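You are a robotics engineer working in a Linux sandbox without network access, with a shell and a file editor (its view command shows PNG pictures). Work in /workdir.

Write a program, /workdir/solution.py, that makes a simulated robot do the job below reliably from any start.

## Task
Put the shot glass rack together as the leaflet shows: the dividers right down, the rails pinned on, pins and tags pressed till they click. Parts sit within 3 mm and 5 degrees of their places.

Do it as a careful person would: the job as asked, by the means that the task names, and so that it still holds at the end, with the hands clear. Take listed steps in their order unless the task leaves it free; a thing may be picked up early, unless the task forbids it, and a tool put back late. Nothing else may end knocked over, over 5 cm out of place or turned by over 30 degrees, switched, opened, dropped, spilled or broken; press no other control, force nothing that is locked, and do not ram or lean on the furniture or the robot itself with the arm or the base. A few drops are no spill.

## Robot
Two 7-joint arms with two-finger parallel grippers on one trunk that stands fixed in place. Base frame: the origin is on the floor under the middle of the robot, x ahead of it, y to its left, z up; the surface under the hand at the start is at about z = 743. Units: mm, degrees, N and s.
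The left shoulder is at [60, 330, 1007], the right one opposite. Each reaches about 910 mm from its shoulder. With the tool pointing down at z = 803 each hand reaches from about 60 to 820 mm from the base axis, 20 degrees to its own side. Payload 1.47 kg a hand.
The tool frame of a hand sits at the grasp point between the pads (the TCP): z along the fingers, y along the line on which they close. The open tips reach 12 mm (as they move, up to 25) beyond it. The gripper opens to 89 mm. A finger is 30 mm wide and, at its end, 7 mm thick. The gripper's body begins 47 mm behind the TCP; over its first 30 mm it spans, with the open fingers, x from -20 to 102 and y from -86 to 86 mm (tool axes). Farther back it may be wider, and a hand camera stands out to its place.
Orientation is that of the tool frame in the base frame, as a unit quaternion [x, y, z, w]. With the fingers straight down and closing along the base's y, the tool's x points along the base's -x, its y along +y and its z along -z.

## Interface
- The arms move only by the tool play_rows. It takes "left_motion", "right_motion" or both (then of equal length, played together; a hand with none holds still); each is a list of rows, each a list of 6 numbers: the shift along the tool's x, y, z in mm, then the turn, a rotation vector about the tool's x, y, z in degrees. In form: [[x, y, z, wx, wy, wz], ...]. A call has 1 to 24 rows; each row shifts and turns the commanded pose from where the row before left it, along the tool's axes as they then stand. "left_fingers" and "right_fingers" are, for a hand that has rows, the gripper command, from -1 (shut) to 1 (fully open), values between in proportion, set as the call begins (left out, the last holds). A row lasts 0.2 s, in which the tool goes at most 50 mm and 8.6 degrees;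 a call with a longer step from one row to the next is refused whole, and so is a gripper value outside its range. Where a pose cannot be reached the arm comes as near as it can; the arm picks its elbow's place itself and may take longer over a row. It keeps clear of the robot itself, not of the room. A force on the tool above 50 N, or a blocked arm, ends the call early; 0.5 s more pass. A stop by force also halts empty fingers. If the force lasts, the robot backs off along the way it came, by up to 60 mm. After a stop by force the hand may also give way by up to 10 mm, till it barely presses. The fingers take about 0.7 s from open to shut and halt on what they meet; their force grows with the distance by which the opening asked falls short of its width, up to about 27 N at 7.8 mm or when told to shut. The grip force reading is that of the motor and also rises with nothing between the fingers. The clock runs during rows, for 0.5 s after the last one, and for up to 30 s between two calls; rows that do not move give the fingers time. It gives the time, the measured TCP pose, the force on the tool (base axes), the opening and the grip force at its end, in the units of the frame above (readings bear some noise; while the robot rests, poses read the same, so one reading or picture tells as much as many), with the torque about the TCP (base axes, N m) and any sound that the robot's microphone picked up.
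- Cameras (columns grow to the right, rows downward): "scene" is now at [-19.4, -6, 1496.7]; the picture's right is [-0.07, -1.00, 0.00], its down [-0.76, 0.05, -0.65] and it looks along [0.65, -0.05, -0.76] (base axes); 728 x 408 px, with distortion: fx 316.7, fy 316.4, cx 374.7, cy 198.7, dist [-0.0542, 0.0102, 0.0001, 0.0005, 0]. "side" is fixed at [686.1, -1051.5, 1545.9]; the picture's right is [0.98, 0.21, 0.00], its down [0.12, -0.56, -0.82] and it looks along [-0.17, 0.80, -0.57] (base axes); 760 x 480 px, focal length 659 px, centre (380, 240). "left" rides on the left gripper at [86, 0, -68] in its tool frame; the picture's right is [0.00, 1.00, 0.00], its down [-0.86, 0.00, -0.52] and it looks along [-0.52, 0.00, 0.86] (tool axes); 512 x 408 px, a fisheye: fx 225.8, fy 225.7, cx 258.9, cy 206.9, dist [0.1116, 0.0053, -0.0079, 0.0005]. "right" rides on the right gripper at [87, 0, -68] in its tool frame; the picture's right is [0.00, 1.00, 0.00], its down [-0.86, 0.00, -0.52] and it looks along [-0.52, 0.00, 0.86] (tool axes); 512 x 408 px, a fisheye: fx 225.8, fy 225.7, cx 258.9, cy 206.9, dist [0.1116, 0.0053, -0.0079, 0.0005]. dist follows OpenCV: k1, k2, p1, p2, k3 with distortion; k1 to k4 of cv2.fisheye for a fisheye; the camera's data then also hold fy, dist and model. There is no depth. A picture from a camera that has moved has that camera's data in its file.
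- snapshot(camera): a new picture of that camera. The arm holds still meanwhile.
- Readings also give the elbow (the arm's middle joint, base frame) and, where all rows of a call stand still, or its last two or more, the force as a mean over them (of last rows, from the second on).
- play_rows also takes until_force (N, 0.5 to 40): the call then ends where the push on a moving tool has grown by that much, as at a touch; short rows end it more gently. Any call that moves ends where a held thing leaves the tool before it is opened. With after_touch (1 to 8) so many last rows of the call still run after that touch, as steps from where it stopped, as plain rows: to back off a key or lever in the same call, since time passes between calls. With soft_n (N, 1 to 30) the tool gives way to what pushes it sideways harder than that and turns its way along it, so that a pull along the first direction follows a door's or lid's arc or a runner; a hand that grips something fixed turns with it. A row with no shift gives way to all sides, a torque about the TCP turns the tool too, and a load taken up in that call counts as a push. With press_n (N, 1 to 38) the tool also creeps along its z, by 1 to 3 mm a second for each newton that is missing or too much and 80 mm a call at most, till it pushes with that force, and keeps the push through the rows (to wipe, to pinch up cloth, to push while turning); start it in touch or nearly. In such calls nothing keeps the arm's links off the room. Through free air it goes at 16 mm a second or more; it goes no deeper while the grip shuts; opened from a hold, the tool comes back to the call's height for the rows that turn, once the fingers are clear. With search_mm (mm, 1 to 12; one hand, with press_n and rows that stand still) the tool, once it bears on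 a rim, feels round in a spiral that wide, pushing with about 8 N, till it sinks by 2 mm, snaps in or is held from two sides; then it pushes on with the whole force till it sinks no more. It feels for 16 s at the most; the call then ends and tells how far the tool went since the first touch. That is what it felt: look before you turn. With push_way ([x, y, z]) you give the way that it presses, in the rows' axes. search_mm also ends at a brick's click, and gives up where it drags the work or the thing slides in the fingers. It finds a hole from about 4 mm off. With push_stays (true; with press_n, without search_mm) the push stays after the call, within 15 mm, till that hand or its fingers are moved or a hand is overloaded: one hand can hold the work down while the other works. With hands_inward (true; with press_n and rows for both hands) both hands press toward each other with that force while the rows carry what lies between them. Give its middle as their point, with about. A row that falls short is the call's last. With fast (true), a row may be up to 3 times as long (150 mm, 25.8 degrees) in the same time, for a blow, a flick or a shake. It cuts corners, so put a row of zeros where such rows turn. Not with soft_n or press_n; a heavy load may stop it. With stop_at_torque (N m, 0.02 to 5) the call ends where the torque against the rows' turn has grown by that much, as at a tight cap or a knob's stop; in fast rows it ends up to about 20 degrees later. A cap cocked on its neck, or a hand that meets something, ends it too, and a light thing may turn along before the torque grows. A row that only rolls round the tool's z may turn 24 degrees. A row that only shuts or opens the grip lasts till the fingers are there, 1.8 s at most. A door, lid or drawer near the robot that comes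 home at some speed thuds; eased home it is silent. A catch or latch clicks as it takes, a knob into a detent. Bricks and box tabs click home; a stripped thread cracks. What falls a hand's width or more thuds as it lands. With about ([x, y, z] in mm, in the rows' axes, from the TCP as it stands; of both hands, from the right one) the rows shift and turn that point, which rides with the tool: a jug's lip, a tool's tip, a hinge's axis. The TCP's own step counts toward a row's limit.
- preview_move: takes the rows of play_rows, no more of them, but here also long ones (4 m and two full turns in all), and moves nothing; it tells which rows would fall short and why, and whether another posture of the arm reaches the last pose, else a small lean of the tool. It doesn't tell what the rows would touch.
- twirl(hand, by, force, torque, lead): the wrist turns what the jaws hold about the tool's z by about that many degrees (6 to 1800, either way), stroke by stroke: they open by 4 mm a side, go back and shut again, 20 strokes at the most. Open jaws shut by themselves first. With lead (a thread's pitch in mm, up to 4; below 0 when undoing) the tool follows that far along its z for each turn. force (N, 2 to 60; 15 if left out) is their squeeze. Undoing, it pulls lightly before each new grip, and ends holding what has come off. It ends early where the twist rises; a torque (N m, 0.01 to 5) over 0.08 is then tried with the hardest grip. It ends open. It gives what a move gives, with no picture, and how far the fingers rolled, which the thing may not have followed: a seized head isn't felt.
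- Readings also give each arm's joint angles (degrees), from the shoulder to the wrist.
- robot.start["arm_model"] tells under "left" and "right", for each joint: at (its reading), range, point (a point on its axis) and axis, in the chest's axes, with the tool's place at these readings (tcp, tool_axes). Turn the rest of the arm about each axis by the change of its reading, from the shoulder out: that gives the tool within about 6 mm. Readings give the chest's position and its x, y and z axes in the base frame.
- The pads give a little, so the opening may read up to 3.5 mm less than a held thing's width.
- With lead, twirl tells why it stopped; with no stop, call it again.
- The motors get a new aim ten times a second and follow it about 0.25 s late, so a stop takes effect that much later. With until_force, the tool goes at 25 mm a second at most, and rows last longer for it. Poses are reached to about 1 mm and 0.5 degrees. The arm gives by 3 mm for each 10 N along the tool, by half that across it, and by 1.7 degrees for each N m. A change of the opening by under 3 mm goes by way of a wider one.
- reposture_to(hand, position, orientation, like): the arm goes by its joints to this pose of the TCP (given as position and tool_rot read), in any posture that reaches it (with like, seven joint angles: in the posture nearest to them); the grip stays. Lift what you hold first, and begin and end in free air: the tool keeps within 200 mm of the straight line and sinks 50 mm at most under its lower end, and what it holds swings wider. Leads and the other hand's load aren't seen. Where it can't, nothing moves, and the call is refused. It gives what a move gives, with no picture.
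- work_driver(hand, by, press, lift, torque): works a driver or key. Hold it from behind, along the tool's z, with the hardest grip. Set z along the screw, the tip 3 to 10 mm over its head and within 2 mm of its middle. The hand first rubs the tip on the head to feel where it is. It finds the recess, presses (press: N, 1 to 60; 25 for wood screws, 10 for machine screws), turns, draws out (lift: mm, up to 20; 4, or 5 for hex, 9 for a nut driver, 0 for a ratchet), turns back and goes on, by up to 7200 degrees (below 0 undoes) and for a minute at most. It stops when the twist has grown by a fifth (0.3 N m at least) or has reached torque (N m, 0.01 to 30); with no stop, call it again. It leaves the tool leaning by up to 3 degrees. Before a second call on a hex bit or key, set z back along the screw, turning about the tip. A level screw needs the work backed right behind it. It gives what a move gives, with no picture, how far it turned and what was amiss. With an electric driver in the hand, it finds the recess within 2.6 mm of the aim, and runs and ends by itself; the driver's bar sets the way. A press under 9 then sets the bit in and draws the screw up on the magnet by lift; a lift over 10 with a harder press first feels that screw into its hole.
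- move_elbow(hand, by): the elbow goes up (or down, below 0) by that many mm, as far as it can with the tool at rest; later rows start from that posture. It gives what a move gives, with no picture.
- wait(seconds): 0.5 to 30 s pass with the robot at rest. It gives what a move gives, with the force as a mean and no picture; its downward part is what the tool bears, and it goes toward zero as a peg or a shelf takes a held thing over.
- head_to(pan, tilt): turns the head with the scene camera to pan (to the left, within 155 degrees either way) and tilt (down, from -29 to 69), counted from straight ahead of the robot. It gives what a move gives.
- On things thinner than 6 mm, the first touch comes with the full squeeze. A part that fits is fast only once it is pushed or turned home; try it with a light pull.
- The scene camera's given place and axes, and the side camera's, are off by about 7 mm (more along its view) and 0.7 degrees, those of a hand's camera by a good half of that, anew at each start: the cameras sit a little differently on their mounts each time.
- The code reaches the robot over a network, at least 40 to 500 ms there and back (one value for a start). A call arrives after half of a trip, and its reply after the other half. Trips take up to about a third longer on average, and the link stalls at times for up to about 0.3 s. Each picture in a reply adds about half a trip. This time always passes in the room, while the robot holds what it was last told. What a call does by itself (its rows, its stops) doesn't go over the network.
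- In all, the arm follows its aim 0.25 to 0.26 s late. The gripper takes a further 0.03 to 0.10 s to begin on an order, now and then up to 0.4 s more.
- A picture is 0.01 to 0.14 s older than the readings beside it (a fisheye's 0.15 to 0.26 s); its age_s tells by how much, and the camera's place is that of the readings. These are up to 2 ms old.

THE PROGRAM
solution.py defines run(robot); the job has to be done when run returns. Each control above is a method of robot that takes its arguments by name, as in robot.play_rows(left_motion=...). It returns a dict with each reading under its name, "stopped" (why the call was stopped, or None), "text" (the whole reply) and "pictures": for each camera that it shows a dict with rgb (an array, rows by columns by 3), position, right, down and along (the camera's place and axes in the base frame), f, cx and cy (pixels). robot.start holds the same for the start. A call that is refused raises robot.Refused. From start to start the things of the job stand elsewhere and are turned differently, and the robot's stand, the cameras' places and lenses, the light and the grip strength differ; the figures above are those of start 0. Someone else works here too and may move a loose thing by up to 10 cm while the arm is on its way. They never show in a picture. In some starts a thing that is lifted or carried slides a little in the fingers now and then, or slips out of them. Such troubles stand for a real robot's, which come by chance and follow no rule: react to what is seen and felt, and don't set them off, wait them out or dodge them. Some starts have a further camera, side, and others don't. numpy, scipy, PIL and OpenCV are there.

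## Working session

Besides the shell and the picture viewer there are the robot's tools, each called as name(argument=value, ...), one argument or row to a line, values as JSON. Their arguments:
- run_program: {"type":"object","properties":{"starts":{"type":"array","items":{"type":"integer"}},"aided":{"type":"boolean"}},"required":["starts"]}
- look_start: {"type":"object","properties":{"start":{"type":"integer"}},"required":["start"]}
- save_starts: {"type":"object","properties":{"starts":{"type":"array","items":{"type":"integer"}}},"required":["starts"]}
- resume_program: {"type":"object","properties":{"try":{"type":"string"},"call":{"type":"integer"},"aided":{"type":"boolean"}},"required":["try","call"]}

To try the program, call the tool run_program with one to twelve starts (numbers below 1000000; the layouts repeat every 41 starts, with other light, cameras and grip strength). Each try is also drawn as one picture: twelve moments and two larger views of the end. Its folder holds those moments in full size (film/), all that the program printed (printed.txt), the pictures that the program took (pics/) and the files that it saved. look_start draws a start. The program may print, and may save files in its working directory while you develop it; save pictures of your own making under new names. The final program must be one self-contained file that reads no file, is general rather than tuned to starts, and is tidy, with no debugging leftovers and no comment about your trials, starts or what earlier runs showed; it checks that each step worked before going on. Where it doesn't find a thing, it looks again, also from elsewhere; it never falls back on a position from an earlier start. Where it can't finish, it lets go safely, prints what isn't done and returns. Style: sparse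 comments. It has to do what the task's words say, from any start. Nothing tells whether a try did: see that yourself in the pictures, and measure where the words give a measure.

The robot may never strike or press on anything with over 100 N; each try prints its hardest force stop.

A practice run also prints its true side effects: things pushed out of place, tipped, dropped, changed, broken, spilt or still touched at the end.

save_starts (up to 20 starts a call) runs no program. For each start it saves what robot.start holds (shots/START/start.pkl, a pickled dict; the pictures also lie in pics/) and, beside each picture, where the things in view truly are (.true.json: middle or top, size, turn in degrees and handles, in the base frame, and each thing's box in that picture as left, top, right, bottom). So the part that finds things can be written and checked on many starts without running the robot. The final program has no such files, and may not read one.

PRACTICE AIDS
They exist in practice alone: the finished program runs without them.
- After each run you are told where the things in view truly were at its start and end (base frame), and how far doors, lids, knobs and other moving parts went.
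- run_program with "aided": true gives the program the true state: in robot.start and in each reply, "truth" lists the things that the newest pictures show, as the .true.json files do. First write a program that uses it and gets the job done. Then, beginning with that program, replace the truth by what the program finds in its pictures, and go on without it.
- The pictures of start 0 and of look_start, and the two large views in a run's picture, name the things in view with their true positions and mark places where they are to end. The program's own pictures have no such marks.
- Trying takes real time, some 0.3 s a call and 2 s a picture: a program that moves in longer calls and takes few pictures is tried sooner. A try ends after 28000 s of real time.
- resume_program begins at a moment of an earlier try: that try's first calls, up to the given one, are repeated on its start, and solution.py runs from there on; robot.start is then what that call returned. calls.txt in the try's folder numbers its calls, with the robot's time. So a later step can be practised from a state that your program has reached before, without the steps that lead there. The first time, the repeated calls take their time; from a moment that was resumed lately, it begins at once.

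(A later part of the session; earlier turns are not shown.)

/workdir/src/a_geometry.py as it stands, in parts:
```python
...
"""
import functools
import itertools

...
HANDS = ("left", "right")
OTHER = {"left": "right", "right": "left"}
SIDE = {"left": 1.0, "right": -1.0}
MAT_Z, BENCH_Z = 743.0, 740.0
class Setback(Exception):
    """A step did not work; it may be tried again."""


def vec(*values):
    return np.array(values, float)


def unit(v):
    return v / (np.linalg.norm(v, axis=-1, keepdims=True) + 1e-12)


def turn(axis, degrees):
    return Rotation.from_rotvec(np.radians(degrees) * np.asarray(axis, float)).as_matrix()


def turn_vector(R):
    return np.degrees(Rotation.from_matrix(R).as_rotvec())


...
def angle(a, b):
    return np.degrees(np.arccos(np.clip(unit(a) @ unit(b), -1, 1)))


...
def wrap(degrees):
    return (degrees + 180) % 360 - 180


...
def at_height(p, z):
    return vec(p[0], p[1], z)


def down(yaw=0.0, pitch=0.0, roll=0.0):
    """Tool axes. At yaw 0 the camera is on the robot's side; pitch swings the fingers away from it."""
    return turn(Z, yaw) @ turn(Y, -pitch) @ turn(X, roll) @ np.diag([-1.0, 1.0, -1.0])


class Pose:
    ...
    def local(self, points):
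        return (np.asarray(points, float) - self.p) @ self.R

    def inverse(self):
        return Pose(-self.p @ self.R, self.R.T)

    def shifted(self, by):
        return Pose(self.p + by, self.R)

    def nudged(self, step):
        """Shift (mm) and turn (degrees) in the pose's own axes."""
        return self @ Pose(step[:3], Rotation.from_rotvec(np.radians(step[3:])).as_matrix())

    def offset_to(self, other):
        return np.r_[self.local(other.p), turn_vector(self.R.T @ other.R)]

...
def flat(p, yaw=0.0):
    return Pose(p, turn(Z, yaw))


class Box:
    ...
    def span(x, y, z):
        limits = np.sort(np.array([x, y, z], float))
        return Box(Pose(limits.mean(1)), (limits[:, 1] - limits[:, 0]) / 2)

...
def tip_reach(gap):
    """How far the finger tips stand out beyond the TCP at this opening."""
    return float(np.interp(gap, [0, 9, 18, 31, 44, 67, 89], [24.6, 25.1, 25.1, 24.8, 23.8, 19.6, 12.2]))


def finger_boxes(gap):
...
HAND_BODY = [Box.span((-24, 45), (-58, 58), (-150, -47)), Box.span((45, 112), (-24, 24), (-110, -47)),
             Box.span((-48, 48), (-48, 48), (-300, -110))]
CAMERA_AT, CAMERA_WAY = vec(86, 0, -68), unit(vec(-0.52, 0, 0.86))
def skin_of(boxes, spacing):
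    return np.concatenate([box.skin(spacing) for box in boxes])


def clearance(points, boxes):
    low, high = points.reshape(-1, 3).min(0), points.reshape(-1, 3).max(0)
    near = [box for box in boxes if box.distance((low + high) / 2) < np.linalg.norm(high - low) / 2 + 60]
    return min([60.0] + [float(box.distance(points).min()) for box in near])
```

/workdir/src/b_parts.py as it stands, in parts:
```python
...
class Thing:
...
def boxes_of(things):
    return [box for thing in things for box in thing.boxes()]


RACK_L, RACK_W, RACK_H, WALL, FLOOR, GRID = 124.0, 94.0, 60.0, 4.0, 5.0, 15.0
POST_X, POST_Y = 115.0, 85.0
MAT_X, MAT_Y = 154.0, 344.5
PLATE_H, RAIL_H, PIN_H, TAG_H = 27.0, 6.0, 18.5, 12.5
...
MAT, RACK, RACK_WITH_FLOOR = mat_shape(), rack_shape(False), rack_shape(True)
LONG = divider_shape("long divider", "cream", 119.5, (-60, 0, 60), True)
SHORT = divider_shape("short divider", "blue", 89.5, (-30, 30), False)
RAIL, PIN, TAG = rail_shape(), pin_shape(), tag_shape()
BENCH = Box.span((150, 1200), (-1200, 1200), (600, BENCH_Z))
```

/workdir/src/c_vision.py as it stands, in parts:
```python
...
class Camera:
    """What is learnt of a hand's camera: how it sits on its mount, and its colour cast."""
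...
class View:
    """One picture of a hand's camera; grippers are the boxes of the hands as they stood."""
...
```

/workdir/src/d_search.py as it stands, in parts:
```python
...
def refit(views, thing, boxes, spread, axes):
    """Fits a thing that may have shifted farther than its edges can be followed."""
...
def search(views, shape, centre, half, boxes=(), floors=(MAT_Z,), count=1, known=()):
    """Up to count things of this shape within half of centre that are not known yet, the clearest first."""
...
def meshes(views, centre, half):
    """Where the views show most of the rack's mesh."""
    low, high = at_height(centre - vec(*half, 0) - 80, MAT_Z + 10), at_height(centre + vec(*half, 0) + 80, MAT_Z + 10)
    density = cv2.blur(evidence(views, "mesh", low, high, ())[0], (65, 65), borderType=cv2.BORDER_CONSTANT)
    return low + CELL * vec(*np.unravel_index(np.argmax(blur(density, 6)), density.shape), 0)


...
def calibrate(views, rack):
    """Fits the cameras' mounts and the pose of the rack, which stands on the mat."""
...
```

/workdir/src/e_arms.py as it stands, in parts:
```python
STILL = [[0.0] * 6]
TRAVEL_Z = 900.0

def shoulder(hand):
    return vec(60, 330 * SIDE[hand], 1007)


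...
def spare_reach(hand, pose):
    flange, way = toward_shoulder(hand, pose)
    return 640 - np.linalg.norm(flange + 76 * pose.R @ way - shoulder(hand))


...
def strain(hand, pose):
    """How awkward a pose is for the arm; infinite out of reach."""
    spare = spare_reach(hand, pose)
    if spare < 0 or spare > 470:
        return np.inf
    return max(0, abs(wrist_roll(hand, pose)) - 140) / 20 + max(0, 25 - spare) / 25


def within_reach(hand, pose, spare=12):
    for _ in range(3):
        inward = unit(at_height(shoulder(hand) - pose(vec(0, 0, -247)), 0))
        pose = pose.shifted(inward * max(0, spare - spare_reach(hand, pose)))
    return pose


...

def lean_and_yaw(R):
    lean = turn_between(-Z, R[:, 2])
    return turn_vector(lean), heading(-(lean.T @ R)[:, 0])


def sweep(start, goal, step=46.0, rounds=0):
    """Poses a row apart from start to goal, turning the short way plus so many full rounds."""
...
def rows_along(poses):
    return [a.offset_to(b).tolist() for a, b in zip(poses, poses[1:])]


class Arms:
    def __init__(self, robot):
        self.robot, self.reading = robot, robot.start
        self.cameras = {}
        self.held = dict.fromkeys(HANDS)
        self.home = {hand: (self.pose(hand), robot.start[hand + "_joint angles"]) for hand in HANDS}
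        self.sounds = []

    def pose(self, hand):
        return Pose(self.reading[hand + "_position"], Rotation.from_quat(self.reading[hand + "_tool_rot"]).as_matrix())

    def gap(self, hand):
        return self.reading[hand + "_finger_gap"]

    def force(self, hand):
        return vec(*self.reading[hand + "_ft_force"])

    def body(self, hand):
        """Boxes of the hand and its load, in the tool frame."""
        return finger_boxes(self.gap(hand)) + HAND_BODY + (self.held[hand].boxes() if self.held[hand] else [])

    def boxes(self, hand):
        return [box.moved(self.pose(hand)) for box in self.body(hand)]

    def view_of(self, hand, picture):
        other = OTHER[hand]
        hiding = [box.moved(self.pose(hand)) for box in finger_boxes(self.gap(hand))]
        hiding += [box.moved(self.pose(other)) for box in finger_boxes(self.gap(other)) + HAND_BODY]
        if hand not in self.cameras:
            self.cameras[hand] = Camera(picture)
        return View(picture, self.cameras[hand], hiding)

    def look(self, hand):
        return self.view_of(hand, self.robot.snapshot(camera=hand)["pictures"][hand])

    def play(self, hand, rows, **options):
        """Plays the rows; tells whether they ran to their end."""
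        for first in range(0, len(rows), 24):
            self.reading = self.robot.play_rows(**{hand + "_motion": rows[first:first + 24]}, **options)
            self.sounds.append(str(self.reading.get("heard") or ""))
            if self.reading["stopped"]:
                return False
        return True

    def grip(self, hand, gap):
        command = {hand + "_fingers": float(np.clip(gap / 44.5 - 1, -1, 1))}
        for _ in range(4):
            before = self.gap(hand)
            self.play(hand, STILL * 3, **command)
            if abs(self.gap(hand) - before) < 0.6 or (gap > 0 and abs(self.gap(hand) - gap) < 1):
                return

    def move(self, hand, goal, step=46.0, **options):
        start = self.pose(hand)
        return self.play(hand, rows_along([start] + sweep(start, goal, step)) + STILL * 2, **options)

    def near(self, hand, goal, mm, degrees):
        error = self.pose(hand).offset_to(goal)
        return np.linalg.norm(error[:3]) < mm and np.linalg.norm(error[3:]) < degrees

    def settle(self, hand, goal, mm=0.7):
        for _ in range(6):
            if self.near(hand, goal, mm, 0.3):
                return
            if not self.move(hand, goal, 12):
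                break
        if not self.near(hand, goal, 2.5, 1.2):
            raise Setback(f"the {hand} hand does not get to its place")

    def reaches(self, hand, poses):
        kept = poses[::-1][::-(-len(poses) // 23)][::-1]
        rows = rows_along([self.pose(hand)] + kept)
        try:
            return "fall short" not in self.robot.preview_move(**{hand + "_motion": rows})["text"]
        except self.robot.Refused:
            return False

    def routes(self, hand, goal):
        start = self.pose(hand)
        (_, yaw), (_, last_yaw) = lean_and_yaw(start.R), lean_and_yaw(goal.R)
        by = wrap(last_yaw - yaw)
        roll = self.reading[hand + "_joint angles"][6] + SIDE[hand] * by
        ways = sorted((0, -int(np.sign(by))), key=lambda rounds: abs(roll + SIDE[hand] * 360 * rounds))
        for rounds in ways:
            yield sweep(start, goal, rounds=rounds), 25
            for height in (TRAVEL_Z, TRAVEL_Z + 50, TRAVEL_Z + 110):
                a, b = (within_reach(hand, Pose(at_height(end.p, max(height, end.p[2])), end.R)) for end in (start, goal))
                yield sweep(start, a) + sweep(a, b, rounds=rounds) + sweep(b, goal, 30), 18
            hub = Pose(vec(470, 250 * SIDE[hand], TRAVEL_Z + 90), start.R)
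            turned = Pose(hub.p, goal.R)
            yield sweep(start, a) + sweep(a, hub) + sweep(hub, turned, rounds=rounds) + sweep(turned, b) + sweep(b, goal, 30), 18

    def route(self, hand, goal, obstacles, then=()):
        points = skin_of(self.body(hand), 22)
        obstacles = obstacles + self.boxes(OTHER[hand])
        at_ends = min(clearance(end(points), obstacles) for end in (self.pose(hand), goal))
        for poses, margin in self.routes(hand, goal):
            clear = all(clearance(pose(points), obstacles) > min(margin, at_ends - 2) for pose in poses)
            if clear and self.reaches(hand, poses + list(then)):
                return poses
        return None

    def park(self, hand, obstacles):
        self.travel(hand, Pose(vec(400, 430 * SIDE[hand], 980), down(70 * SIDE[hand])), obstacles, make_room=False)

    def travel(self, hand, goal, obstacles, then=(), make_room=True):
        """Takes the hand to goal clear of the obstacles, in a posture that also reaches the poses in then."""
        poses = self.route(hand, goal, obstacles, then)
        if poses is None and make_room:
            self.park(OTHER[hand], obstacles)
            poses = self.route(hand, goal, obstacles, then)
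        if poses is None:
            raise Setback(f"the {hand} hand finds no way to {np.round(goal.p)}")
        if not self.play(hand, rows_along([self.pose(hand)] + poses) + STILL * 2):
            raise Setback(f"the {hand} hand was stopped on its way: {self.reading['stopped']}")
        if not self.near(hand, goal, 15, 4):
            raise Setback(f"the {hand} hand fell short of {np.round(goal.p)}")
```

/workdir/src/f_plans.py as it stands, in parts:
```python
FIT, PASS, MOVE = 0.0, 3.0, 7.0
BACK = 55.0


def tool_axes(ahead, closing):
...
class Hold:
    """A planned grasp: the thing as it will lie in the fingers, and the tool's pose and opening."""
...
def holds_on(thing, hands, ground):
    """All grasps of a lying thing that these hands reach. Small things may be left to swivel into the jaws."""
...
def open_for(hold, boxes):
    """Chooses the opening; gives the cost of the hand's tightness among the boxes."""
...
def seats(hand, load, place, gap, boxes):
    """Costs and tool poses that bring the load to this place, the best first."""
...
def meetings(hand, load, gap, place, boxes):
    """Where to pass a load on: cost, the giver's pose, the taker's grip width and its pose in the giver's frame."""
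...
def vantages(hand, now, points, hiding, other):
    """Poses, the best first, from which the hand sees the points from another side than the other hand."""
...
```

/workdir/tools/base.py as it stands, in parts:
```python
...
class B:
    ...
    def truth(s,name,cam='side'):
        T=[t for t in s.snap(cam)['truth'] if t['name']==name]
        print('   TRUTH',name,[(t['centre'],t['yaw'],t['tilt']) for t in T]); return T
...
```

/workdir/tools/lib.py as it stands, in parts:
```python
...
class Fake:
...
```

```bash
cd /workdir && python3 - <<'E'
p='src/e_arms.py'; s=open(p).read()
s=s.replace('''def lean_and_yaw(R):''','''def outlook(hand, target, yaw, distance):
    """A pose to see the target from, leaning outward as far as the reach asks."""
    sideways = unit(np.cross(target - shoulder(hand), Z))
    for lean in range(0, 50, 6):
        R = turn(sideways, lean) @ down(yaw)
        pose = Pose(target - R @ (CAMERA_AT + distance * CAMERA_WAY), R)
        if spare_reach(hand, pose) > 20:
            break
    return within_reach(hand, pose)


def lean_and_yaw(R):''')
old=s[s.index('class Arms:'):]
new='''class Arms:
    def __init__(self, robot):
        self.robot, self.reading = robot, robot.start
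        self.cameras = {}
        self.held = dict.fromkeys(HANDS)
        self.dropped_at = []
        self.clicks = 0

    def pose(self, hand):
        return Pose(self.reading[hand + "_position"], Rotation.from_quat(self.reading[hand + "_tool_rot"]).as_matrix())

    def gap(self, hand):
        return self.reading[hand + "_finger_gap"]

    def loads(self):
        return [load.moved(self.pose(hand)) for hand, load in self.held.items() if load]

    def body(self, hand, gap=None):
        """Boxes of the hand and its load, in the tool frame."""
        return finger_boxes(gap or self.gap(hand)) + HAND_BODY + (self.held[hand].boxes() if self.held[hand] else [])

    def boxes(self, hand):
        return [box.moved(self.pose(hand)) for box in self.body(hand)]

    def view_of(self, hand, picture):
        other = OTHER[hand]
        hiding = [box.moved(self.pose(hand)) for box in finger_boxes(self.gap(hand))]
        hiding += [box.moved(self.pose(other)) for box in finger_boxes(self.gap(other)) + HAND_BODY]
        if hand not in self.cameras:
            self.cameras[hand] = Camera(picture)
        return View(picture, self.cameras[hand], hiding)

    def look(self, hand):
        return self.view_of(hand, self.robot.snapshot(camera=hand)["pictures"][hand])

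    def note(self, reading):
        self.reading = reading
        heard = str(reading.get("heard") or "")
        self.clicks += "snap" in heard or "click" in heard
        for hand, load in self.held.items():
            if load and self.gap(hand) < 1:
                self.held[hand] = None
                self.dropped_at.append(self.pose(hand)(load.pose.p))
                raise Setback(f"the {load.shape.name} slipped from the {hand} hand")

    def play(self, hand, rows, gap=None, **options):
        """Plays the rows; tells whether they ran to their end."""
        if gap is not None:
            options[hand + "_fingers"] = float(np.clip(gap / 44.5 - 1, -1, 1))
        for first in range(0, len(rows), 24):
            self.note(self.robot.play_rows(**{hand + "_motion": rows[first:first + 24]}, **options))
            if self.reading["stopped"]:
                return False
        return True

    def grip(self, hand, gap):
        for _ in range(4):
            before = self.gap(hand)
            self.play(hand, STILL * 3, gap)
            if abs(self.gap(hand) - (gap or before)) < 1:
                return

    def let_go(self, hand, spare=14):
        self.held[hand] = None
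        self.grip(hand, self.gap(hand) + spare)

    def move(self, hand, goal, step=46.0, **options):
        start = self.pose(hand)
        return self.play(hand, rows_along([start] + sweep(start, goal, step)) + STILL * 2, **options)

    def feel(self, hand, goal, force, step):
        """Goes straight on till the push has grown by force; tells whether it got to the goal untouched."""
        start = self.pose(hand)
        return self.play(hand, rows_along([start] + sweep(start, goal, step)) + STILL, until_force=force)

    def withdraw(self, hand, by=BACK):
        self.move(hand, self.pose(hand).nudged(-by * np.eye(6)[2]), 15)

    def near(self, hand, goal, mm, degrees):
        error = self.pose(hand).offset_to(goal)
        return np.linalg.norm(error[:3]) < mm and np.linalg.norm(error[3:]) < degrees

    def settle(self, hand, goal, mm=0.7):
        for _ in range(6):
            if self.near(hand, goal, mm, 0.3) or not self.move(hand, goal, 12):
                break
        if not self.near(hand, goal, 2.5, 1.2):
            raise Setback(f"the {hand} hand does not get to its place")

    def reaches(self, hand, poses):
        kept = poses[::-1][::-(-len(poses) // 23)][::-1]
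        rows = rows_along([self.pose(hand)] + kept)
        try:
            return "fall short" not in self.robot.preview_move(**{hand + "_motion": rows})["text"]
        except self.robot.Refused:
            return False

    def routes(self, hand, goal):
        """For each way to turn the wrist, routes from the shortest to the highest, and the room they need."""
        start = self.pose(hand)
        (_, yaw), (_, last_yaw) = lean_and_yaw(start.R), lean_and_yaw(goal.R)
        by = wrap(last_yaw - yaw)
        roll = self.reading[hand + "_joint angles"][6] + SIDE[hand] * by

        def over(height, rounds, *hub):
            ends = [within_reach(hand, Pose(at_height(end.p, max(height, end.p[2])), end.R)) for end in (start, goal)]
            stops = [ends[0]] + [Pose(p, end.R) for p in hub for end in ends] + [ends[1]]
            legs = [sweep(a, b, rounds=rounds * (i == len(hub))) for i, (a, b) in enumerate(zip(stops, stops[1:]))]
            return sweep(start, ends[0]) + sum(legs, []) + sweep(ends[1], goal, 30), 18

        for rounds in sorted((0, -int(np.sign(by))), key=lambda rounds: abs(roll + SIDE[hand] * 360 * rounds)):
            if abs(roll + SIDE[hand] * 360 * rounds) < 235:
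                yield [(sweep(start, goal, rounds=rounds), 25)] + [over(height, rounds) for height in TRAVEL_HEIGHTS]
                yield [over(TRAVEL_HEIGHTS[-1], rounds, vec(470, 280 * SIDE[hand], TRAVEL_HEIGHTS[-1]))]

    def route(self, hand, goal, then, obstacles, gap):
        points = skin_of(self.body(hand, max(gap or 0, self.gap(hand))), 18)
        obstacles = obstacles + self.boxes(OTHER[hand])
        at_start, at_goal = clearance(self.pose(hand)(points), obstacles), clearance(goal(points), obstacles)
        if at_goal < 4:
            return None
        for routes in self.routes(hand, goal):
            clear = (poses for poses, room in routes
                     if all(clearance(pose(points), obstacles) > min(room, at_start - 2, at_goal - 2) for pose in poses))
            poses = next(clear, None)
            if poses and self.reaches(hand, poses + then):
                return poses
        return None

    def park(self, hand, obstacles):
        goal = Pose(vec(400, 430 * SIDE[hand], 980), down(70 * SIDE[hand]))
        if self.near(hand, goal, 15, 4):
            return
        try:
            self.travel(hand, [[goal]], obstacles, make_room=False)
        except Setback:
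            self.move(hand, within_reach(hand, Pose(at_height(self.pose(hand).p, 1000), self.pose(hand).R)))
            self.note(self.robot.reposture_to(hand=hand, position=goal.p.tolist(), like=PARKED_JOINTS,
                                              orientation=Rotation.from_matrix(goal.R).as_quat().tolist()))

    def travel(self, hand, options, obstacles, gap=None, make_room=True):
        """Goes to the first pose of the first option whose poses are all in reach; gives that option's index."""
        for parked in (None, OTHER[hand], hand)[:3 if make_room else 1]:
            if parked:
                self.park(parked, obstacles)
            for index, (goal, *then) in enumerate(options):
                poses = self.route(hand, goal, then, obstacles, gap)
                if poses:
                    if not self.play(hand, rows_along([self.pose(hand)] + poses) + STILL * 3, gap):
                        raise Setback(f"the {hand} hand was stopped on its way: {self.reading['stopped']}")
                    if self.near(hand, goal, 15, 4):
                        return index
        raise Setback(f"the {hand} hand finds no way to where it is needed")
'''
s=s.replace(old,new).replace('TRAVEL_Z = 900.0','BACK = 55.0\nTRAVEL_HEIGHTS = (880.0, 930.0, 1000.0)\nPARKED_JOINTS = [42.0, -37.0, -48.0, 136.0, -28.0, 73.0, -101.0]')
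open(p,'w').write(s)
p='src/f_plans.py'; s=open(p).read()
s=s.replace('BACK = 55.0\n','')
open(p,'w').write(s)
E
cat > src/g_bench.py <<'E'


class Slot:
    """A place in the rack, how deep its part goes in, and the force that seats it."""

    def __init__(self, shape, place, yaw, depth, force):
        self.shape, self.pose, self.depth, self.force = shape, flat(place, yaw), depth, force
        self.done = False


def slots():
    """In the leaflet's order."""
    return ([Slot(LONG, (0, y, FLOOR + PLATE_H), 0, 55, 10) for y in (-30, 30)]
            + [Slot(SHORT, (x, 0, FLOOR + PLATE_H), 90, 55, 10) for x in (0, -60, 60)]
            + [Slot(RAIL, (0, y, RACK_H + RAIL_H), 0, 0, 3) for y in (-POST_Y, POST_Y)]
            + [Slot(PIN, (x, y, RACK_H + 2 * RAIL_H - 6.5), 0, 25, 18) for y in (-POST_Y, POST_Y) for x in (-POST_X, POST_X)]
            + [Slot(TAG, (x, 0, RACK_H - 2.5), 90, 15, 5) for x in (WALL / 2 - RACK_L, RACK_L - WALL / 2)])


# Where each kind of part is sought first, from the mat's middle, and how far round that.
AREAS = {LONG: ((0, 200), (160, 170)), SHORT: ((0, 250), (160, 170)), RAIL: ((0, -190), (200, 160)),
         PIN: ((-80, -270), (300, 240)), TAG: ((130, -300), (230, 180))}
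RESTING = (4, 4, 0.7, 1, 1, 6)


class Bench:
    """What lies where, kept up to date with the hands' cameras."""

    def __init__(self, arms):
        self.arms, self.slots = arms, slots()
        self.mat = self.rack = None
        self.things = []

    def loose(self, shape):
        return [thing for thing in self.things if thing.shape is shape]

    def placed(self, slot):
        return Thing(slot.shape, self.rack.pose @ slot.pose)

    def fitted(self):
        return [self.placed(slot) for slot in self.slots if slot.done]

    def standing(self, without=None):
        """Boxes of all that stands above the bench and the mat."""
        things = [thing for thing in self.things if thing is not without] + self.fitted()
        return [box for box in self.mat.boxes() if box.corners()[:, 2].max() > MAT_Z + 2] + boxes_of(things)

    def obstacles(self):
        if self.mat is None:
            return [Box.span((200, 1000), (-900, 900), (600, 815)), Box(Pose((887, 20, 871), turn(Y, 36)), (4, 900, 166))]
        return self.standing() + [BENCH.moved(Pose((0, 0, MAT_Z - BENCH_Z)))]

    def ground(self, points):
        x, y, _ = np.abs(self.mat.pose.local(points)).T
        return MAT_Z if ((x < MAT_X + 1.5) & ((y < MAT_Y + 1.5) | (y > 420))).any() else BENCH_Z

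    def look_from(self, hand, poses):
        self.arms.travel(hand, [[pose] for pose in poses], self.obstacles(), None if self.arms.held[hand] else 89)
        return self.arms.look(hand)

    def look_at(self, hand, target, yaw, distance):
        poses = [outlook(hand, target, yaw * SIDE[hand] + by, distance + more) for by, more in ((0, 0), (25, 30), (-25, 30))]
        return self.look_from(hand, poses)

    def look_round(self, place, distance=220):
        free = [hand for hand in HANDS if not self.arms.held[hand]] or HANDS
        hand = min(free, key=lambda hand: np.linalg.norm(place - shoulder(hand)))
        views = []
        for yaw in (160, 75, -10):
            with contextlib.suppress(Setback):
                views.append(self.look_at(hand, at_height(place, MAT_Z + 15), yaw, distance))
        if len(views) < 2:
            raise Setback("no good view of the bench")
        return views

    def survey_rack(self):
        """Finds the rack and the mat, and checks the cameras on the rack's mesh."""
        overview = [self.look_from(hand, [Pose(vec(400, y * SIDE[hand], 1010), down()) for y in (210, 260)]) for hand in HANDS]
        centre, views, rack = meshes(overview, vec(630, 30, 0), (200, 250)), [], None
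        for hand in HANDS:
            self.arms.park(OTHER[hand], self.obstacles())
            for yaw, distance in ((0, 215), (90, 190), (170, 215), (235, 205)):
                views.append(self.look_at(hand, at_height(centre, MAT_Z + 32), yaw, distance))
                if rack is None:
                    centre = meshes(views[-1:], centre, (130, 130))
                    found = search(views[-1:], RACK, centre, (50, 50), floors=(MAT_Z - 4, MAT_Z, MAT_Z + 4))
                    if found and found[0].quality > 0.7:
                        rack, centre = found[0], found[0].pose.p
        if rack is None:
            raise Setback("the rack is not in sight")
        self.rack = Thing(RACK, calibrate(views, rack.pose))
        found = search(overview, MAT, at_height(self.rack.pose.p, 0), (130, 130), self.rack.boxes())
        if not found or found[0].quality < FAINT:
            raise Setback("the mat is not in sight")
        self.mat, self.things = found[0], [self.rack]

    def survey_parts(self):
        stations = {"right": ((130, -300, 170), (130, -300, 20), (0, -270, 90), (-130, -300, 170), (-130, -260, 10),
                              (-250, -150, 80)),
                    "left": ((0, 240, 170), (0, 220, 120), (0, 220, 60), (0, 240, 5))}
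        for hand, shapes in (("right", (RAIL, PIN, TAG)), ("left", (LONG, SHORT))):
            views = []
            for x, y, yaw in stations[hand]:
                with contextlib.suppress(Setback):
                    views.append(self.look_at(hand, self.mat.pose((x, y, 15)), yaw, 240))
            for shape in shapes:
                centre, half = AREAS[shape]
                self.take_stock(views, shape, self.mat.pose((*centre, 0)), half)

    def take_stock(self, views, shape, centre, half, on_rack=False):
        """Renews what is known of this kind of part within half of centre."""
        self.things = [thing for thing in self.things
                       if thing.shape is not shape or (np.abs(thing.pose.p - centre)[:2] > half).any()]
        known = [thing for thing in self.things + self.fitted() + self.arms.loads() if thing.shape is shape]
        wanted = sum(slot.shape is shape for slot in self.slots) - len(known)
        floors = (BENCH_Z + 1.5, MAT_Z + 2) if shape in (PIN, TAG) else (MAT_Z - 1,)
        floors += (BENCH_Z + RACK_H, BENCH_Z + RACK_H + 2 * RAIL_H) * on_rack
        if wanted > 0 and views:
            found = search(views, shape, centre, half, self.standing() + boxes_of(self.arms.loads()), floors, wanted, known)
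            self.things += [thing for thing in found[:wanted] if thing.quality > FAINT]

    def seek(self, shape, place):
        views = self.look_round(place, 220 if shape in (PIN, TAG) else 250)
        self.take_stock(views, shape, place, (140, 140), np.linalg.norm((place - self.rack.pose.p)[:2]) < 220)

    def hunt(self, shape):
        """Looks for a missing part: where one fell, where such parts lie, then all over the bench."""
        grid = [(x, y, 0) for x in (-260, -60, 130) for y in (-380, -140, 100, 340)]
        grid.sort(key=lambda place: np.linalg.norm(np.subtract(place[:2], AREAS[shape][0])))
        places = self.arms.dropped_at[::-1] + [self.mat.pose((*AREAS[shape][0], 0))] + list(self.mat.pose(grid))
        self.arms.dropped_at = []
        for place in places:
            with contextlib.suppress(Setback):
                self.seek(shape, place)
            if self.loose(shape):
                return
        raise Unfinished(f"no {shape.name} is to be found")

    def locate_rack(self, views):
        """Fits the rack as built so far; seeks it anew if it has been moved."""
        hiding = boxes_of(self.fitted() + self.arms.loads())
        shape = copy.copy(RACK)
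        for slot in self.slots:
            if slot.done and slot.shape in (LONG, SHORT):
                marks = slot.shape.marks @ slot.pose.R.T
                marks[:, 0] += slot.pose.p
                shape.marks = np.concatenate([shape.marks, marks])
        rack = refit(views, Thing(shape, self.rack.pose), hiding, (3, 3, 0.3, 0.1, 0.1, 2), np.eye(3))
        if rack.quality < 0.5:
            raise RackMoved("the rack is not where it was")
        self.rack.pose = rack.pose

    def seek_rack(self):
        views = self.look_round(self.rack.pose.p, 250)
        found = search(views, RACK, self.rack.pose.p, (130, 130), floors=(BENCH_Z, MAT_Z))
        if not found or found[0].quality < FAINT:
            raise Setback("the rack is not in sight")
        pose = found[0].pose
        self.rack.pose = pose @ Pose(R=turn(Z, 180 * (pose.R[:, 0] @ self.rack.pose.R[:, 0] < 0)))

    def recheck(self, thing, view):
        """Corrects a lying thing's pose; tells how far that moves any corner."""
        found = refit([view], thing, self.standing(thing) + boxes_of(self.arms.loads()), RESTING, np.eye(3))
        if found.quality < CLEAR:
            return np.inf
        moved = np.linalg.norm(found.pose(thing.shape.corners) - thing.pose(thing.shape.corners), axis=1).max()
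        thing.pose, thing.quality = found.pose, found.quality
        return moved

    def misplacement(self, slot, views):
        """The part at a slot as the views show it, and its offset from its place (mm, degrees)."""
        others = [self.placed(other) for other in self.slots if other.done and other is not slot]
        place = self.placed(slot)
        found = refit(views, place, boxes_of(others + [self.rack]), (2, 2, 2, 1.5, 1.5, 1.5), place.pose.R)
        return found, place.pose.offset_to(found.pose)
E
cat > src/h_job.py <<'E'


class Job:
    def __init__(self, robot):
        self.arms = Arms(robot)
        self.bench = Bench(self.arms)
        self.holds = {}
        self.failed = []
        self.work_place = None

    def travel(self, hand, options, gap=None, make_room=True):
        return self.arms.travel(hand, options, self.bench.obstacles(), gap, make_room)

    def meeting_places(self, hand, load, gap):
        for z in (865, 910):
            yield from meetings(hand, load, gap, vec(self.bench.mat.pose.p[0] - 90, 0, z), self.bench.obstacles())

    def choose(self, things, hands, further):
        """The best grasp of any of the things; further tells what a grasp will cost later on."""
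        holds = [hold for thing in things for hold in holds_on(thing, hands, self.bench.ground)]
        for hold in holds:
            hold.cost += 10 * max(0, SURE - hold.thing.quality) + np.linalg.norm(hold.pose.p - shoulder(hold.hand)) / 200
            hold.cost += 2.5 * sum(np.linalg.norm(pose.offset_to(hold.pose)) < 14 for pose in self.failed)
        standing = {thing: self.bench.standing(thing) for thing in things}
        best, least = None, np.inf
        for hold in sorted(holds, key=lambda hold: hold.cost):
            for addition in (lambda: open_for(hold, standing[hold.thing]), lambda: further(hold)):
                if hold.cost < least:
                    hold.cost += addition()
            if hold.cost < least:
                best, least = hold, hold.cost
        if best is None:
            raise Setback(f"there is no way to grasp the {things[0].shape.name}")
        return best

    def pick(self, hold):
        """Takes the thing up; gives False if it had moved, so that the grasp needs planning anew."""
        arms, bench, hand, thing = self.arms, self.bench, hold.hand, hold.thing
        self.failed.append(hold.pose)
        self.travel(hand, [[hold.pose @ Pose(-BACK * Z), hold.pose]], hold.gap)
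        before = thing.pose
        moved = bench.recheck(thing, arms.look(hand))
        if moved > 5:
            self.failed.pop()
            if np.isinf(moved) and thing is bench.rack:
                bench.seek_rack()
            elif np.isinf(moved):
                bench.seek(thing.shape, thing.pose.p)
            return False
        spin = turn(Z, turn_vector(thing.pose.R @ before.R.T)[2])
        goal = Pose(at_height(thing.pose.p, before.p[2]) + spin @ (hold.pose.p - before.p), spin @ hold.pose.R)
        arms.settle(hand, goal @ Pose(-26 * Z))
        arms.feel(hand, goal, 4, 2.5)
        if arms.near(hand, goal, 3, 3):
            arms.grip(hand, 0)
        if not max(1.2, hold.width - 3.6) < arms.gap(hand) < hold.width + 2.5:
            arms.grip(hand, hold.gap)
            arms.withdraw(hand)
            if thing is not bench.rack:
                bench.seek(thing.shape, thing.pose.p)
            raise Setback(f"the grasp missed the {thing.shape.name}")
        self.failed.pop()
        bench.things.remove(thing)
        short = arms.pose(hand).local(goal.p) * vec(1, 0, 1)
        arms.held[hand], self.holds[hand] = hold.load.moved(Pose(short)), hold
        arms.move(hand, arms.pose(hand).shifted(30 * Z), 8)
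        if thing is not bench.rack:
            arms.withdraw(hand, 35)
        return True

    def fetch(self, shape, hands, further, things=None):
        for _ in range(4):
            if not self.bench.loose(shape):
                self.bench.hunt(shape)
            known = [thing for thing in things or () if thing in self.bench.things]
            hold = self.choose(known or self.bench.loose(shape), hands, further)
            if self.pick(hold):
                return hold.hand
        raise Setback(f"the {shape.name} is not where it was seen")

    def put_down(self, hand, tools):
        """Lowers the load till it rests, at the first of these tool poses that is in reach."""
        arms = self.arms
        tool = tools[self.travel(hand, [[tool.shifted(35 * Z), tool] for tool in tools])]
        if arms.feel(hand, tool.shifted(8 * Z), 4, 4):
            arms.feel(hand, tool.shifted(-14 * Z), 4, 1.5)
        thing = arms.held[hand].moved(arms.pose(hand))
        arms.let_go(hand)
        arms.withdraw(hand, 70)
        return thing

    def lay_aside(self, hand):
        bench, load, options = self.bench, self.arms.held[hand], []
        boxes = bench.standing() + (Thing(RACK, self.work_place).boxes() if self.work_place else [])
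        points = np.r_[skin_of(load.boxes(), 15), skin_of(finger_boxes(40), 25)]
        for x, y, yaw in itertools.product(range(-270, 60, 30), range(-330, 331, 30), (0, 90)):
            R = turn(Z, yaw * SIDE[hand]) @ self.holds[hand].pose.R
            tool = Pose(bench.mat.pose((x, y, 0)) - R @ load.pose.p, R)
            corners = tool(load.pose(load.shape.corners))
            tool = tool.shifted((bench.ground(corners) - corners[:, 2].min()) * Z)
            on_edge = abs(x + MAT_X) < np.ptp(corners[:, 0]) / 2 + 30
            cost = strain(hand, tool) + np.hypot(x + 70, y - 40 * SIDE[hand]) / 100 + 3 * on_edge
            if np.isfinite(cost) and corners[:, 0].min() > 300:
                options.append((cost + (50 - min(clearance(tool(points), boxes), 50)) / 3, tool))
        thing = self.put_down(hand, [tool for _, tool in sorted(options, key=lambda option: option[0])[:4]])
        bench.seek(thing.shape, thing.pose.p)

    def carry_rack(self):
        """Stands the rack in front of the mat, its long walls across."""
        arms, bench, rack = self.arms, self.bench, self.bench.rack
        parts = [thing for thing in bench.things if thing is not rack]

        def in_the_way(place):
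            room = [Box(place, (RACK_L + 35, RACK_W + 15, 200))]
            return [thing for thing in parts if clearance(skin_of(thing.boxes(), 10), room) < 0]

        places = [flat((bench.mat.pose.p[0] - MAT_X - RACK_W - 12, y, BENCH_Z), 90) for y in (0, 25, -25, 50, -50)]
        self.work_place = min(places, key=lambda place: len(in_the_way(place)))
        for thing in in_the_way(self.work_place):
            self.lay_aside(self.fetch(thing.shape, HANDS, lambda hold: MOVE - hold.use, [thing]))
        for thing in bench.loose(LONG):
            if not arms.loads() and clearance(skin_of(thing.boxes(), 10), rack.boxes()) < 6:
                arms.park(self.fetch(LONG, ["left"], lambda hold: 0, [thing]), bench.obstacles())

        def set_down(load):
            turned = 180 * (self.work_place.R[:, 0] @ rack.pose.R[:, 0] < 0)
            return self.work_place @ Pose(R=turn(Z, turned)) @ load.pose.inverse()

        hand = self.fetch(RACK, [hand for hand in HANDS if not arms.held[hand]],
                          lambda hold: strain(hold.hand, set_down(hold.load)) + 5 * (hold.pose.R[2, 2] > -0.99))
        try:
            pose = self.put_down(hand, [set_down(arms.held[hand])]).pose
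            rack.pose = flat(at_height(pose.p, BENCH_Z), pose.yaw)
        finally:
            bench.things.append(rack)

    def measure_load(self, hand, views):
        arms, load = self.arms, self.arms.held[hand]
        tool = arms.pose(hand)
        spread = (3, 0.8, 3, 4, 5, 3) if load.shape in (PIN, TAG) else (8, 0.8, 3, 2, 2, 0.8)
        found = refit(views, load.moved(tool), self.bench.standing(), spread, tool.R)
        if found.quality < CLEAR:
            raise Setback(f"the {load.shape.name} in the {hand} hand is not clear")
        arms.held[hand] = found.moved(tool.inverse())

    def pass_on(self, giver):
        arms, taker = self.arms, OTHER[giver]
        plans = list(itertools.islice(self.meeting_places(giver, arms.held[giver], arms.gap(giver)), 40))
        for _, pose, width, grasp in plans[::4] + plans[:1]:
            with contextlib.suppress(NoWay):
                self.travel(giver, [[pose]])
                self.travel(taker, [[pose @ grasp @ Pose(-BACK * Z), pose @ grasp]], width + 14, make_room=False)
                break
        else:
            raise Setback("the hands find no place to meet")
        grasp = arms.held[giver].pose.inverse() @ grasp
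        self.measure_load(giver, [arms.look(hand) for hand in HANDS])
        goal = arms.pose(giver) @ arms.held[giver].pose @ grasp
        arms.settle(taker, goal @ Pose(-22 * Z))
        if arms.feel(taker, goal, 4, 2.5):
            arms.settle(taker, goal, 1.0)
            arms.grip(taker, 0)
        if not max(1.2, width - 3.6) < arms.gap(taker) < width + 2.5:
            arms.grip(taker, width + 14)
            arms.withdraw(taker)
            raise Setback("the hand-over missed")
        arms.held[taker] = Thing(arms.held[giver].shape, grasp.inverse())
        self.holds[taker] = Hold(taker, None, arms.held[taker], FIT, width, Pose(R=down(60 * SIDE[taker])), 0)
        arms.let_go(giver)
        arms.withdraw(giver, 80)
        return taker

    def watch(self, hand, points):
        """Brings the other hand's camera to bear on the points; gives both cameras' views."""
        arms, other = self.arms, OTHER[hand]
        hiding = self.bench.standing() + [box.moved(arms.pose(hand)) for box in finger_boxes(arms.gap(hand)) + HAND_BODY]
        points_of_hand = skin_of(arms.body(other, 89), 25)
        poses = (pose for pose in vantages(other, arms.pose(other), points, hiding, arms.pose(hand))
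                 if clearance(pose(points_of_hand), hiding + boxes_of(arms.loads())) > 30)
        poses = list(itertools.islice(poses, 8))
        if not (poses and arms.near(other, poses[0], 1, 1) and arms.gap(other) > 80):
            self.travel(other, [[pose] for pose in poses], 89, make_room=False)
        return [arms.look(hand), arms.look(other)]

    def insert(self, hand, slot):
        arms, bench = self.arms, self.bench

        def seat(same):
            return bench.placed(slot).pose @ same @ arms.held[hand].pose.inverse()

        ways = [same for _, same in seats(hand, arms.held[hand], bench.placed(slot).pose, arms.gap(hand) + 14, bench.standing())]
        same = ways[self.travel(hand, [[seat(same).shifted((slot.depth + 24) * Z), seat(same)] for same in ways[:4]])]
        for _ in range(2):
            expected = seat(same)
            part = arms.held[hand].moved(arms.pose(hand))
            views = self.watch(hand, np.r_[part.pose(slot.shape.clues[0][1][::5]), bench.placed(slot).pose([(0, 0, 30)])])
            bench.locate_rack(views)
            self.measure_load(hand, views)
            if np.linalg.norm(expected.offset_to(seat(same))) < 6:
                break
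            arms.settle(hand, seat(same).shifted((slot.depth + 16) * Z), 1.5)
        goal, aside = seat(same), np.zeros(3)
        if slot.shape is PIN:
            aside = self.rail_offset(slot, views)
        clicks = arms.clicks
        arms.settle(hand, goal.shifted(aside + (slot.depth + 4) * Z), 0.6)
        entered = slot.depth == 0 or arms.feel(hand, goal.shifted(aside + (slot.depth - 9) * Z), 4, 1.5)
        if entered and slot.depth > 20:
            if np.linalg.norm(aside) > 0.8:
                arms.move(hand, goal.shifted((slot.depth - 9) * Z), 1)
            arms.feel(hand, goal.shifted(6 * Z), 7, 3 if slot.depth > 30 else 1.5)
        if arms.pose(hand).p[2] - goal.p[2] < max(slot.depth - 7, 7):
            arms.feel(hand, goal.shifted(-(3 + 0.3 * slot.force) * Z), slot.force, 1)
        clicked = arms.clicks > clicks
        if not clicked and arms.pose(hand).p[2] - goal.p[2] > (5 if slot.shape in (PIN, TAG) else 2.5):
            arms.move(hand, arms.pose(hand).shifted((goal.p[2] + slot.depth + 20 - arms.pose(hand).p[2]) * Z), 6)
            raise Setback(f"the {slot.shape.name} did not go in")
        arms.let_go(hand)
        arms.withdraw(hand)
        if slot.shape in (PIN, TAG) and not clicked:
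            clicked = self.press(hand, slot)
        self.confirm(slot, [arms.look(hand), arms.look(OTHER[hand])], clicked)

    def rail_offset(self, slot, views):
        """How far the rail's hole lies beside the post's."""
        rail = next(other for other in self.bench.slots if other.shape is RAIL and other.pose.p[1] == slot.pose.p[1])
        found, _ = self.bench.misplacement(rail, views)
        offset = at_height(found.pose((slot.pose.p[0], 0, 0)) - self.bench.placed(slot).pose.p, 0)
        if found.quality < CLEAR or np.linalg.norm(offset) > 12:
            raise Setback("the rail is not in its place")
        return offset

    def press(self, hand, slot):
        """Presses a part home with shut fingers; tells whether it clicked."""
        arms, clicks = self.arms, self.arms.clicks
        top = self.bench.placed(slot).pose(slot.shape.corners[:, 2].max() * Z)
        tool = Pose(top + tip_reach(0) * Z, down(lean_and_yaw(arms.pose(hand).R)[1]))
        arms.grip(hand, 0)
        arms.settle(hand, tool.shifted(14 * Z))
        arms.feel(hand, tool.shifted(-(2 + 0.5 * slot.force) * Z), 1.6 * slot.force, 1)
        arms.withdraw(hand)
        return arms.clicks > clicks

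    def confirm(self, slot, views, clicked):
        bench = self.bench
        slot.done = True
        with contextlib.suppress(RackMoved):
            bench.locate_rack(views)
        found, offset = bench.misplacement(slot, views)
        if slot.shape in (PIN, TAG):
            slot.done = clicked
        else:
            slot.done = found.quality > FAINT and np.linalg.norm(offset[:3]) < 2.2 and np.linalg.norm(offset[3:]) < 2.5
        if not slot.done:
            if found.quality > CLEAR:
                bench.things.append(found)
            else:
                self.arms.dropped_at.append(found.pose.p)
            raise Setback(f"the {slot.shape.name} does not sit right")

    def fill(self, slot):
        arms, bench = self.arms, self.bench

        def further(hold):
            if hold.use == FIT:
                ways = seats(hold.hand, hold.load, bench.placed(slot).pose, hold.width + 14, bench.standing(hold.thing))
                return ways[0][0] if ways else np.inf
            if hold.use == PASS:
                return next(self.meeting_places(hold.hand, hold.load, hold.width), [np.inf])[0] / 2
            return 0

        for hand in HANDS:
            if arms.held[hand] and arms.held[hand].shape is not slot.shape:
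                self.lay_aside(hand)
        hand = next((hand for hand in HANDS if arms.held[hand]), None) or self.fetch(slot.shape, HANDS, further)
        if self.holds[hand].use == MOVE:
            self.lay_aside(hand)
            return
        if self.holds[hand].use == PASS:
            hand = self.pass_on(hand)
        self.insert(hand, slot)

    def attempt(self, step, done, tries):
        """Repeats a step till done() holds; a load that fails twice running is laid down and taken anew."""
        arms, failures = self.arms, 0
        for _ in range(tries):
            if done():
                return
            try:
                if failures >= 2:
                    failures = 0
                    for hand in HANDS:
                        if arms.held[hand] and arms.held[hand].shape is not RACK:
                            self.lay_aside(hand)
                try:
                    step()
                except RackMoved:
                    self.bench.seek_rack()
            except (Setback, arms.robot.Refused) as trouble:
                print(f"Trying again: {trouble}.")
                failures = failures + 1 if arms.loads() else 0
        if not done():
            raise Unfinished("a step keeps failing")

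    def work(self):
        bench = self.bench
        self.attempt(bench.survey_rack, lambda: bench.mat is not None, 4)
        bench.survey_parts()
        self.attempt(self.carry_rack, lambda: self.work_place and np.linalg.norm(bench.rack.pose.p - self.work_place.p) < 30, 5)
        for slot in bench.slots:
            self.attempt(lambda: self.fill(slot), lambda: slot.done, 9)

    def finish(self):
        for hand in HANDS:
            with contextlib.suppress(Setback, self.arms.robot.Refused):
                if self.arms.held[hand]:
                    self.lay_aside(hand)
            with contextlib.suppress(Setback, self.arms.robot.Refused):
                self.arms.park(hand, self.bench.obstacles())


def run(robot):
    job = Job(robot)
    try:
        job.work()
        print("The rack is together.")
    except Unfinished as trouble:
        missing = collections.Counter(slot.shape.name for slot in job.bench.slots if not slot.done)
        print(f"Not finished, {trouble}. Not fitted: " + ", ".join(f"{count} x {name}" for name, count in missing.items()))
    job.finish()
E
python3 - <<'E'
p='/workdir/src/a_geometry.py'; s=open(p).read()
s=s.replace('import functools\n','import collections\nimport contextlib\nimport copy\nimport functools\n')
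s=s.replace('''    """A step did not work; it may be tried again."""
''','''    """A step did not work; it may be tried again."""


class NoWay(Setback):
    """A hand cannot get to where it is wanted."""


class RackMoved(Setback):
    """The rack is no longer where it was seen."""


class Unfinished(Exception):
    """The job cannot be completed."""
''')
open(p,'w').write(s)
p='/workdir/src/e_arms.py'; s=open(p).read()
s=s.replace('raise Setback(f"the {hand} hand finds no way','raise NoWay(f"the {hand} hand finds no way').replace('''        except Setback:
            self.move(hand, within''','''        except NoWay:
            self.move(hand, within''')
open(p,'w').write(s)
E
cat > tools/t_plan.py <<'E'
exec(open('/workdir/tools/lib.py').read())
sys.path.insert(0,'/workdir/tools'); from truth import truth,start
def true_thing(t):
    n=t['name']; p=t['centre']
    if n=='shot glass rack': return Thing(RACK,flat((p[0],p[1],p[2]-30),t['yaw']))
    if n=='push pin': return Thing(PIN,Pose(p,turn(Z,t['yaw'])@turn(X,t['tilt'])))
    if n=='rack tag': return Thing(TAG,Pose(p,turn(Z,t['yaw']+90)@turn(X,t['tilt'])))
    sh={'long divider':LONG,'short divider':SHORT,'top rail':RAIL}.get(n)
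    if sh: return Thing(sh,Pose(p,turn(Z,t['yaw'])@turn(X,t['tilt'])))
def world(s):
    T=truth(s); J=Job(Fake(start(s))); B=J.bench
    B.things=[x for x in map(true_thing,T) if x]; B.rack=B.loose(RACK)[0]
    sd=sorted(B.loose(SHORT),key=lambda t:t.pose.p[1])
    B.mat=Thing(MAT,flat((round((np.median([t.pose.p[0] for t in sd])-619)/50)*50+619,sd[-1].pose.p[1]-319.5,743)))
    return J
if __name__=='__main__':
  for s in (range(41) if sys.argv[1]=='all' else map(int,sys.argv[1].split(','))):
    J=world(s); B=J.bench; out=[]; t0=time.time()
    B.rack.pose=flat((B.mat.pose.p[0]-260,0,740),90)
    for slot in B.slots:
        def further(hold):
            if hold.use == FIT:
                ways = seats(hold.hand, hold.load, B.placed(slot).pose, hold.width + 14, B.standing(hold.thing))
                return ways[0][0] if ways else np.inf
            if hold.use == PASS:
                return next(J.meeting_places(hold.hand, hold.load, hold.width), [np.inf])[0] / 2
            return 0
        try:
            h=J.choose(B.loose(slot.shape),HANDS,further); B.things.remove(h.thing)
            if h.cost>float(sys.argv[2]) or h.use==MOVE: out.append('%s@%d,%d %s %s w%d g%d lean%d c%.1f'%(slot.shape.name[:5],*h.thing.pose.p[:2],h.hand[0],{FIT:'FIT',PASS:'PASS',MOVE:'MOVE'}[h.use],h.width,h.gap,angle(h.pose.R[:,2],-Z),h.cost))
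        except Setback as e: out.append('FAIL %s %s'%(slot.shape.name,[np.round(t.pose.p) for t in B.loose(slot.shape)]))
        slot.done=True
    print(s,'%.0fs'%(time.time()-t0),' | '.join(out),flush=True)
E
python3 tools/t_plan.py 0,3,12 0
```

```text
0 7s long @619,231 l FIT w3 g19 lean0 c3.2 | long @619,195 l FIT w3 g19 lean0 c3.2 | short@619,339 l FIT w3 g19 lean0 c3.1 | short@619,303 l FIT w3 g19 lean0 c3.2 | short@619,267 l FIT w3 g19 lean0 c3.1 | rail@623,-176 r FIT w19 g35 lean0 c3.6 | rail@621,-120 r FIT w19 g35 lean0 c3.6 | pin@441,-264 r PASS w8 g24 lean0 c6.1 | pin@520,-343 r PASS w8 g24 lean0 c8.1 | pin@637,-345 r PASS w8 g24 lean0 c8.6 | pin@686,-273 r MOVE w37 g53 lean0 c12.2 | tag@702,-332 r FIT w10 g26 lean0 c3.6 | tag@769,-269 r FIT w10 g26 lean0 c5.3
3 9s long @619,231 l FIT w3 g19 lean0 c3.2 | long @611,141 l PASS w54 g64 lean0 c8.8 | short@619,339 l FIT w3 g19 lean0 c3.1 | short@619,303 l FIT w3 g19 lean0 c3.2 | short@619,267 l FIT w3 g19 lean0 c3.1 | rail@617,-162 r FIT w19 g35 lean0 c3.5 | rail@627,-221 r FIT w19 g29 lean0 c5.3 | pin@559,-265 r FIT w18 g34 lean0 c3.9 | pin@568,-372 r FIT w18 g34 lean45 c6.4 | pin@687,-368 r PASS w8 g24 lean0 c7.2 | pin@482,-294 r MOVE w18 g34 lean0 c9.4 | tag@801,-313 r FIT w10 g26 lean15 c5.1 | tag@693,-275 r FIT w30 g46 lean0 c11.3
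12 8s long @619,331 l FIT w3 g19 lean0 c3.2 | long @619,295 l FIT w3 g19 lean0 c3.1 | short@603,403 l FIT w3 g19 lean0 c3.1 | short@619,367 l FIT w3 g19 lean0 c3.2 | short@619,439 l FIT w3 g19 lean0 c3.2 | rail@606,-66 r FIT w19 g35 lean0 c3.7 | rail@630,-5 r FIT w19 g35 lean0 c3.8 | pin@535,-184 r FIT w18 g34 lean5 c3.8 | pin@627,-185 r FIT w18 g34 lean0 c4.7 | pin@589,-244 r PASS w8 g24 lean0 c6.7 | pin@680,-224 r PASS w8 g24 lean0 c7.3 | tag@724,-155 r FIT w10 g26 lean0 c3.8 | tag@908,-169 r MOVE w30 g46 lean45 c17.8
```

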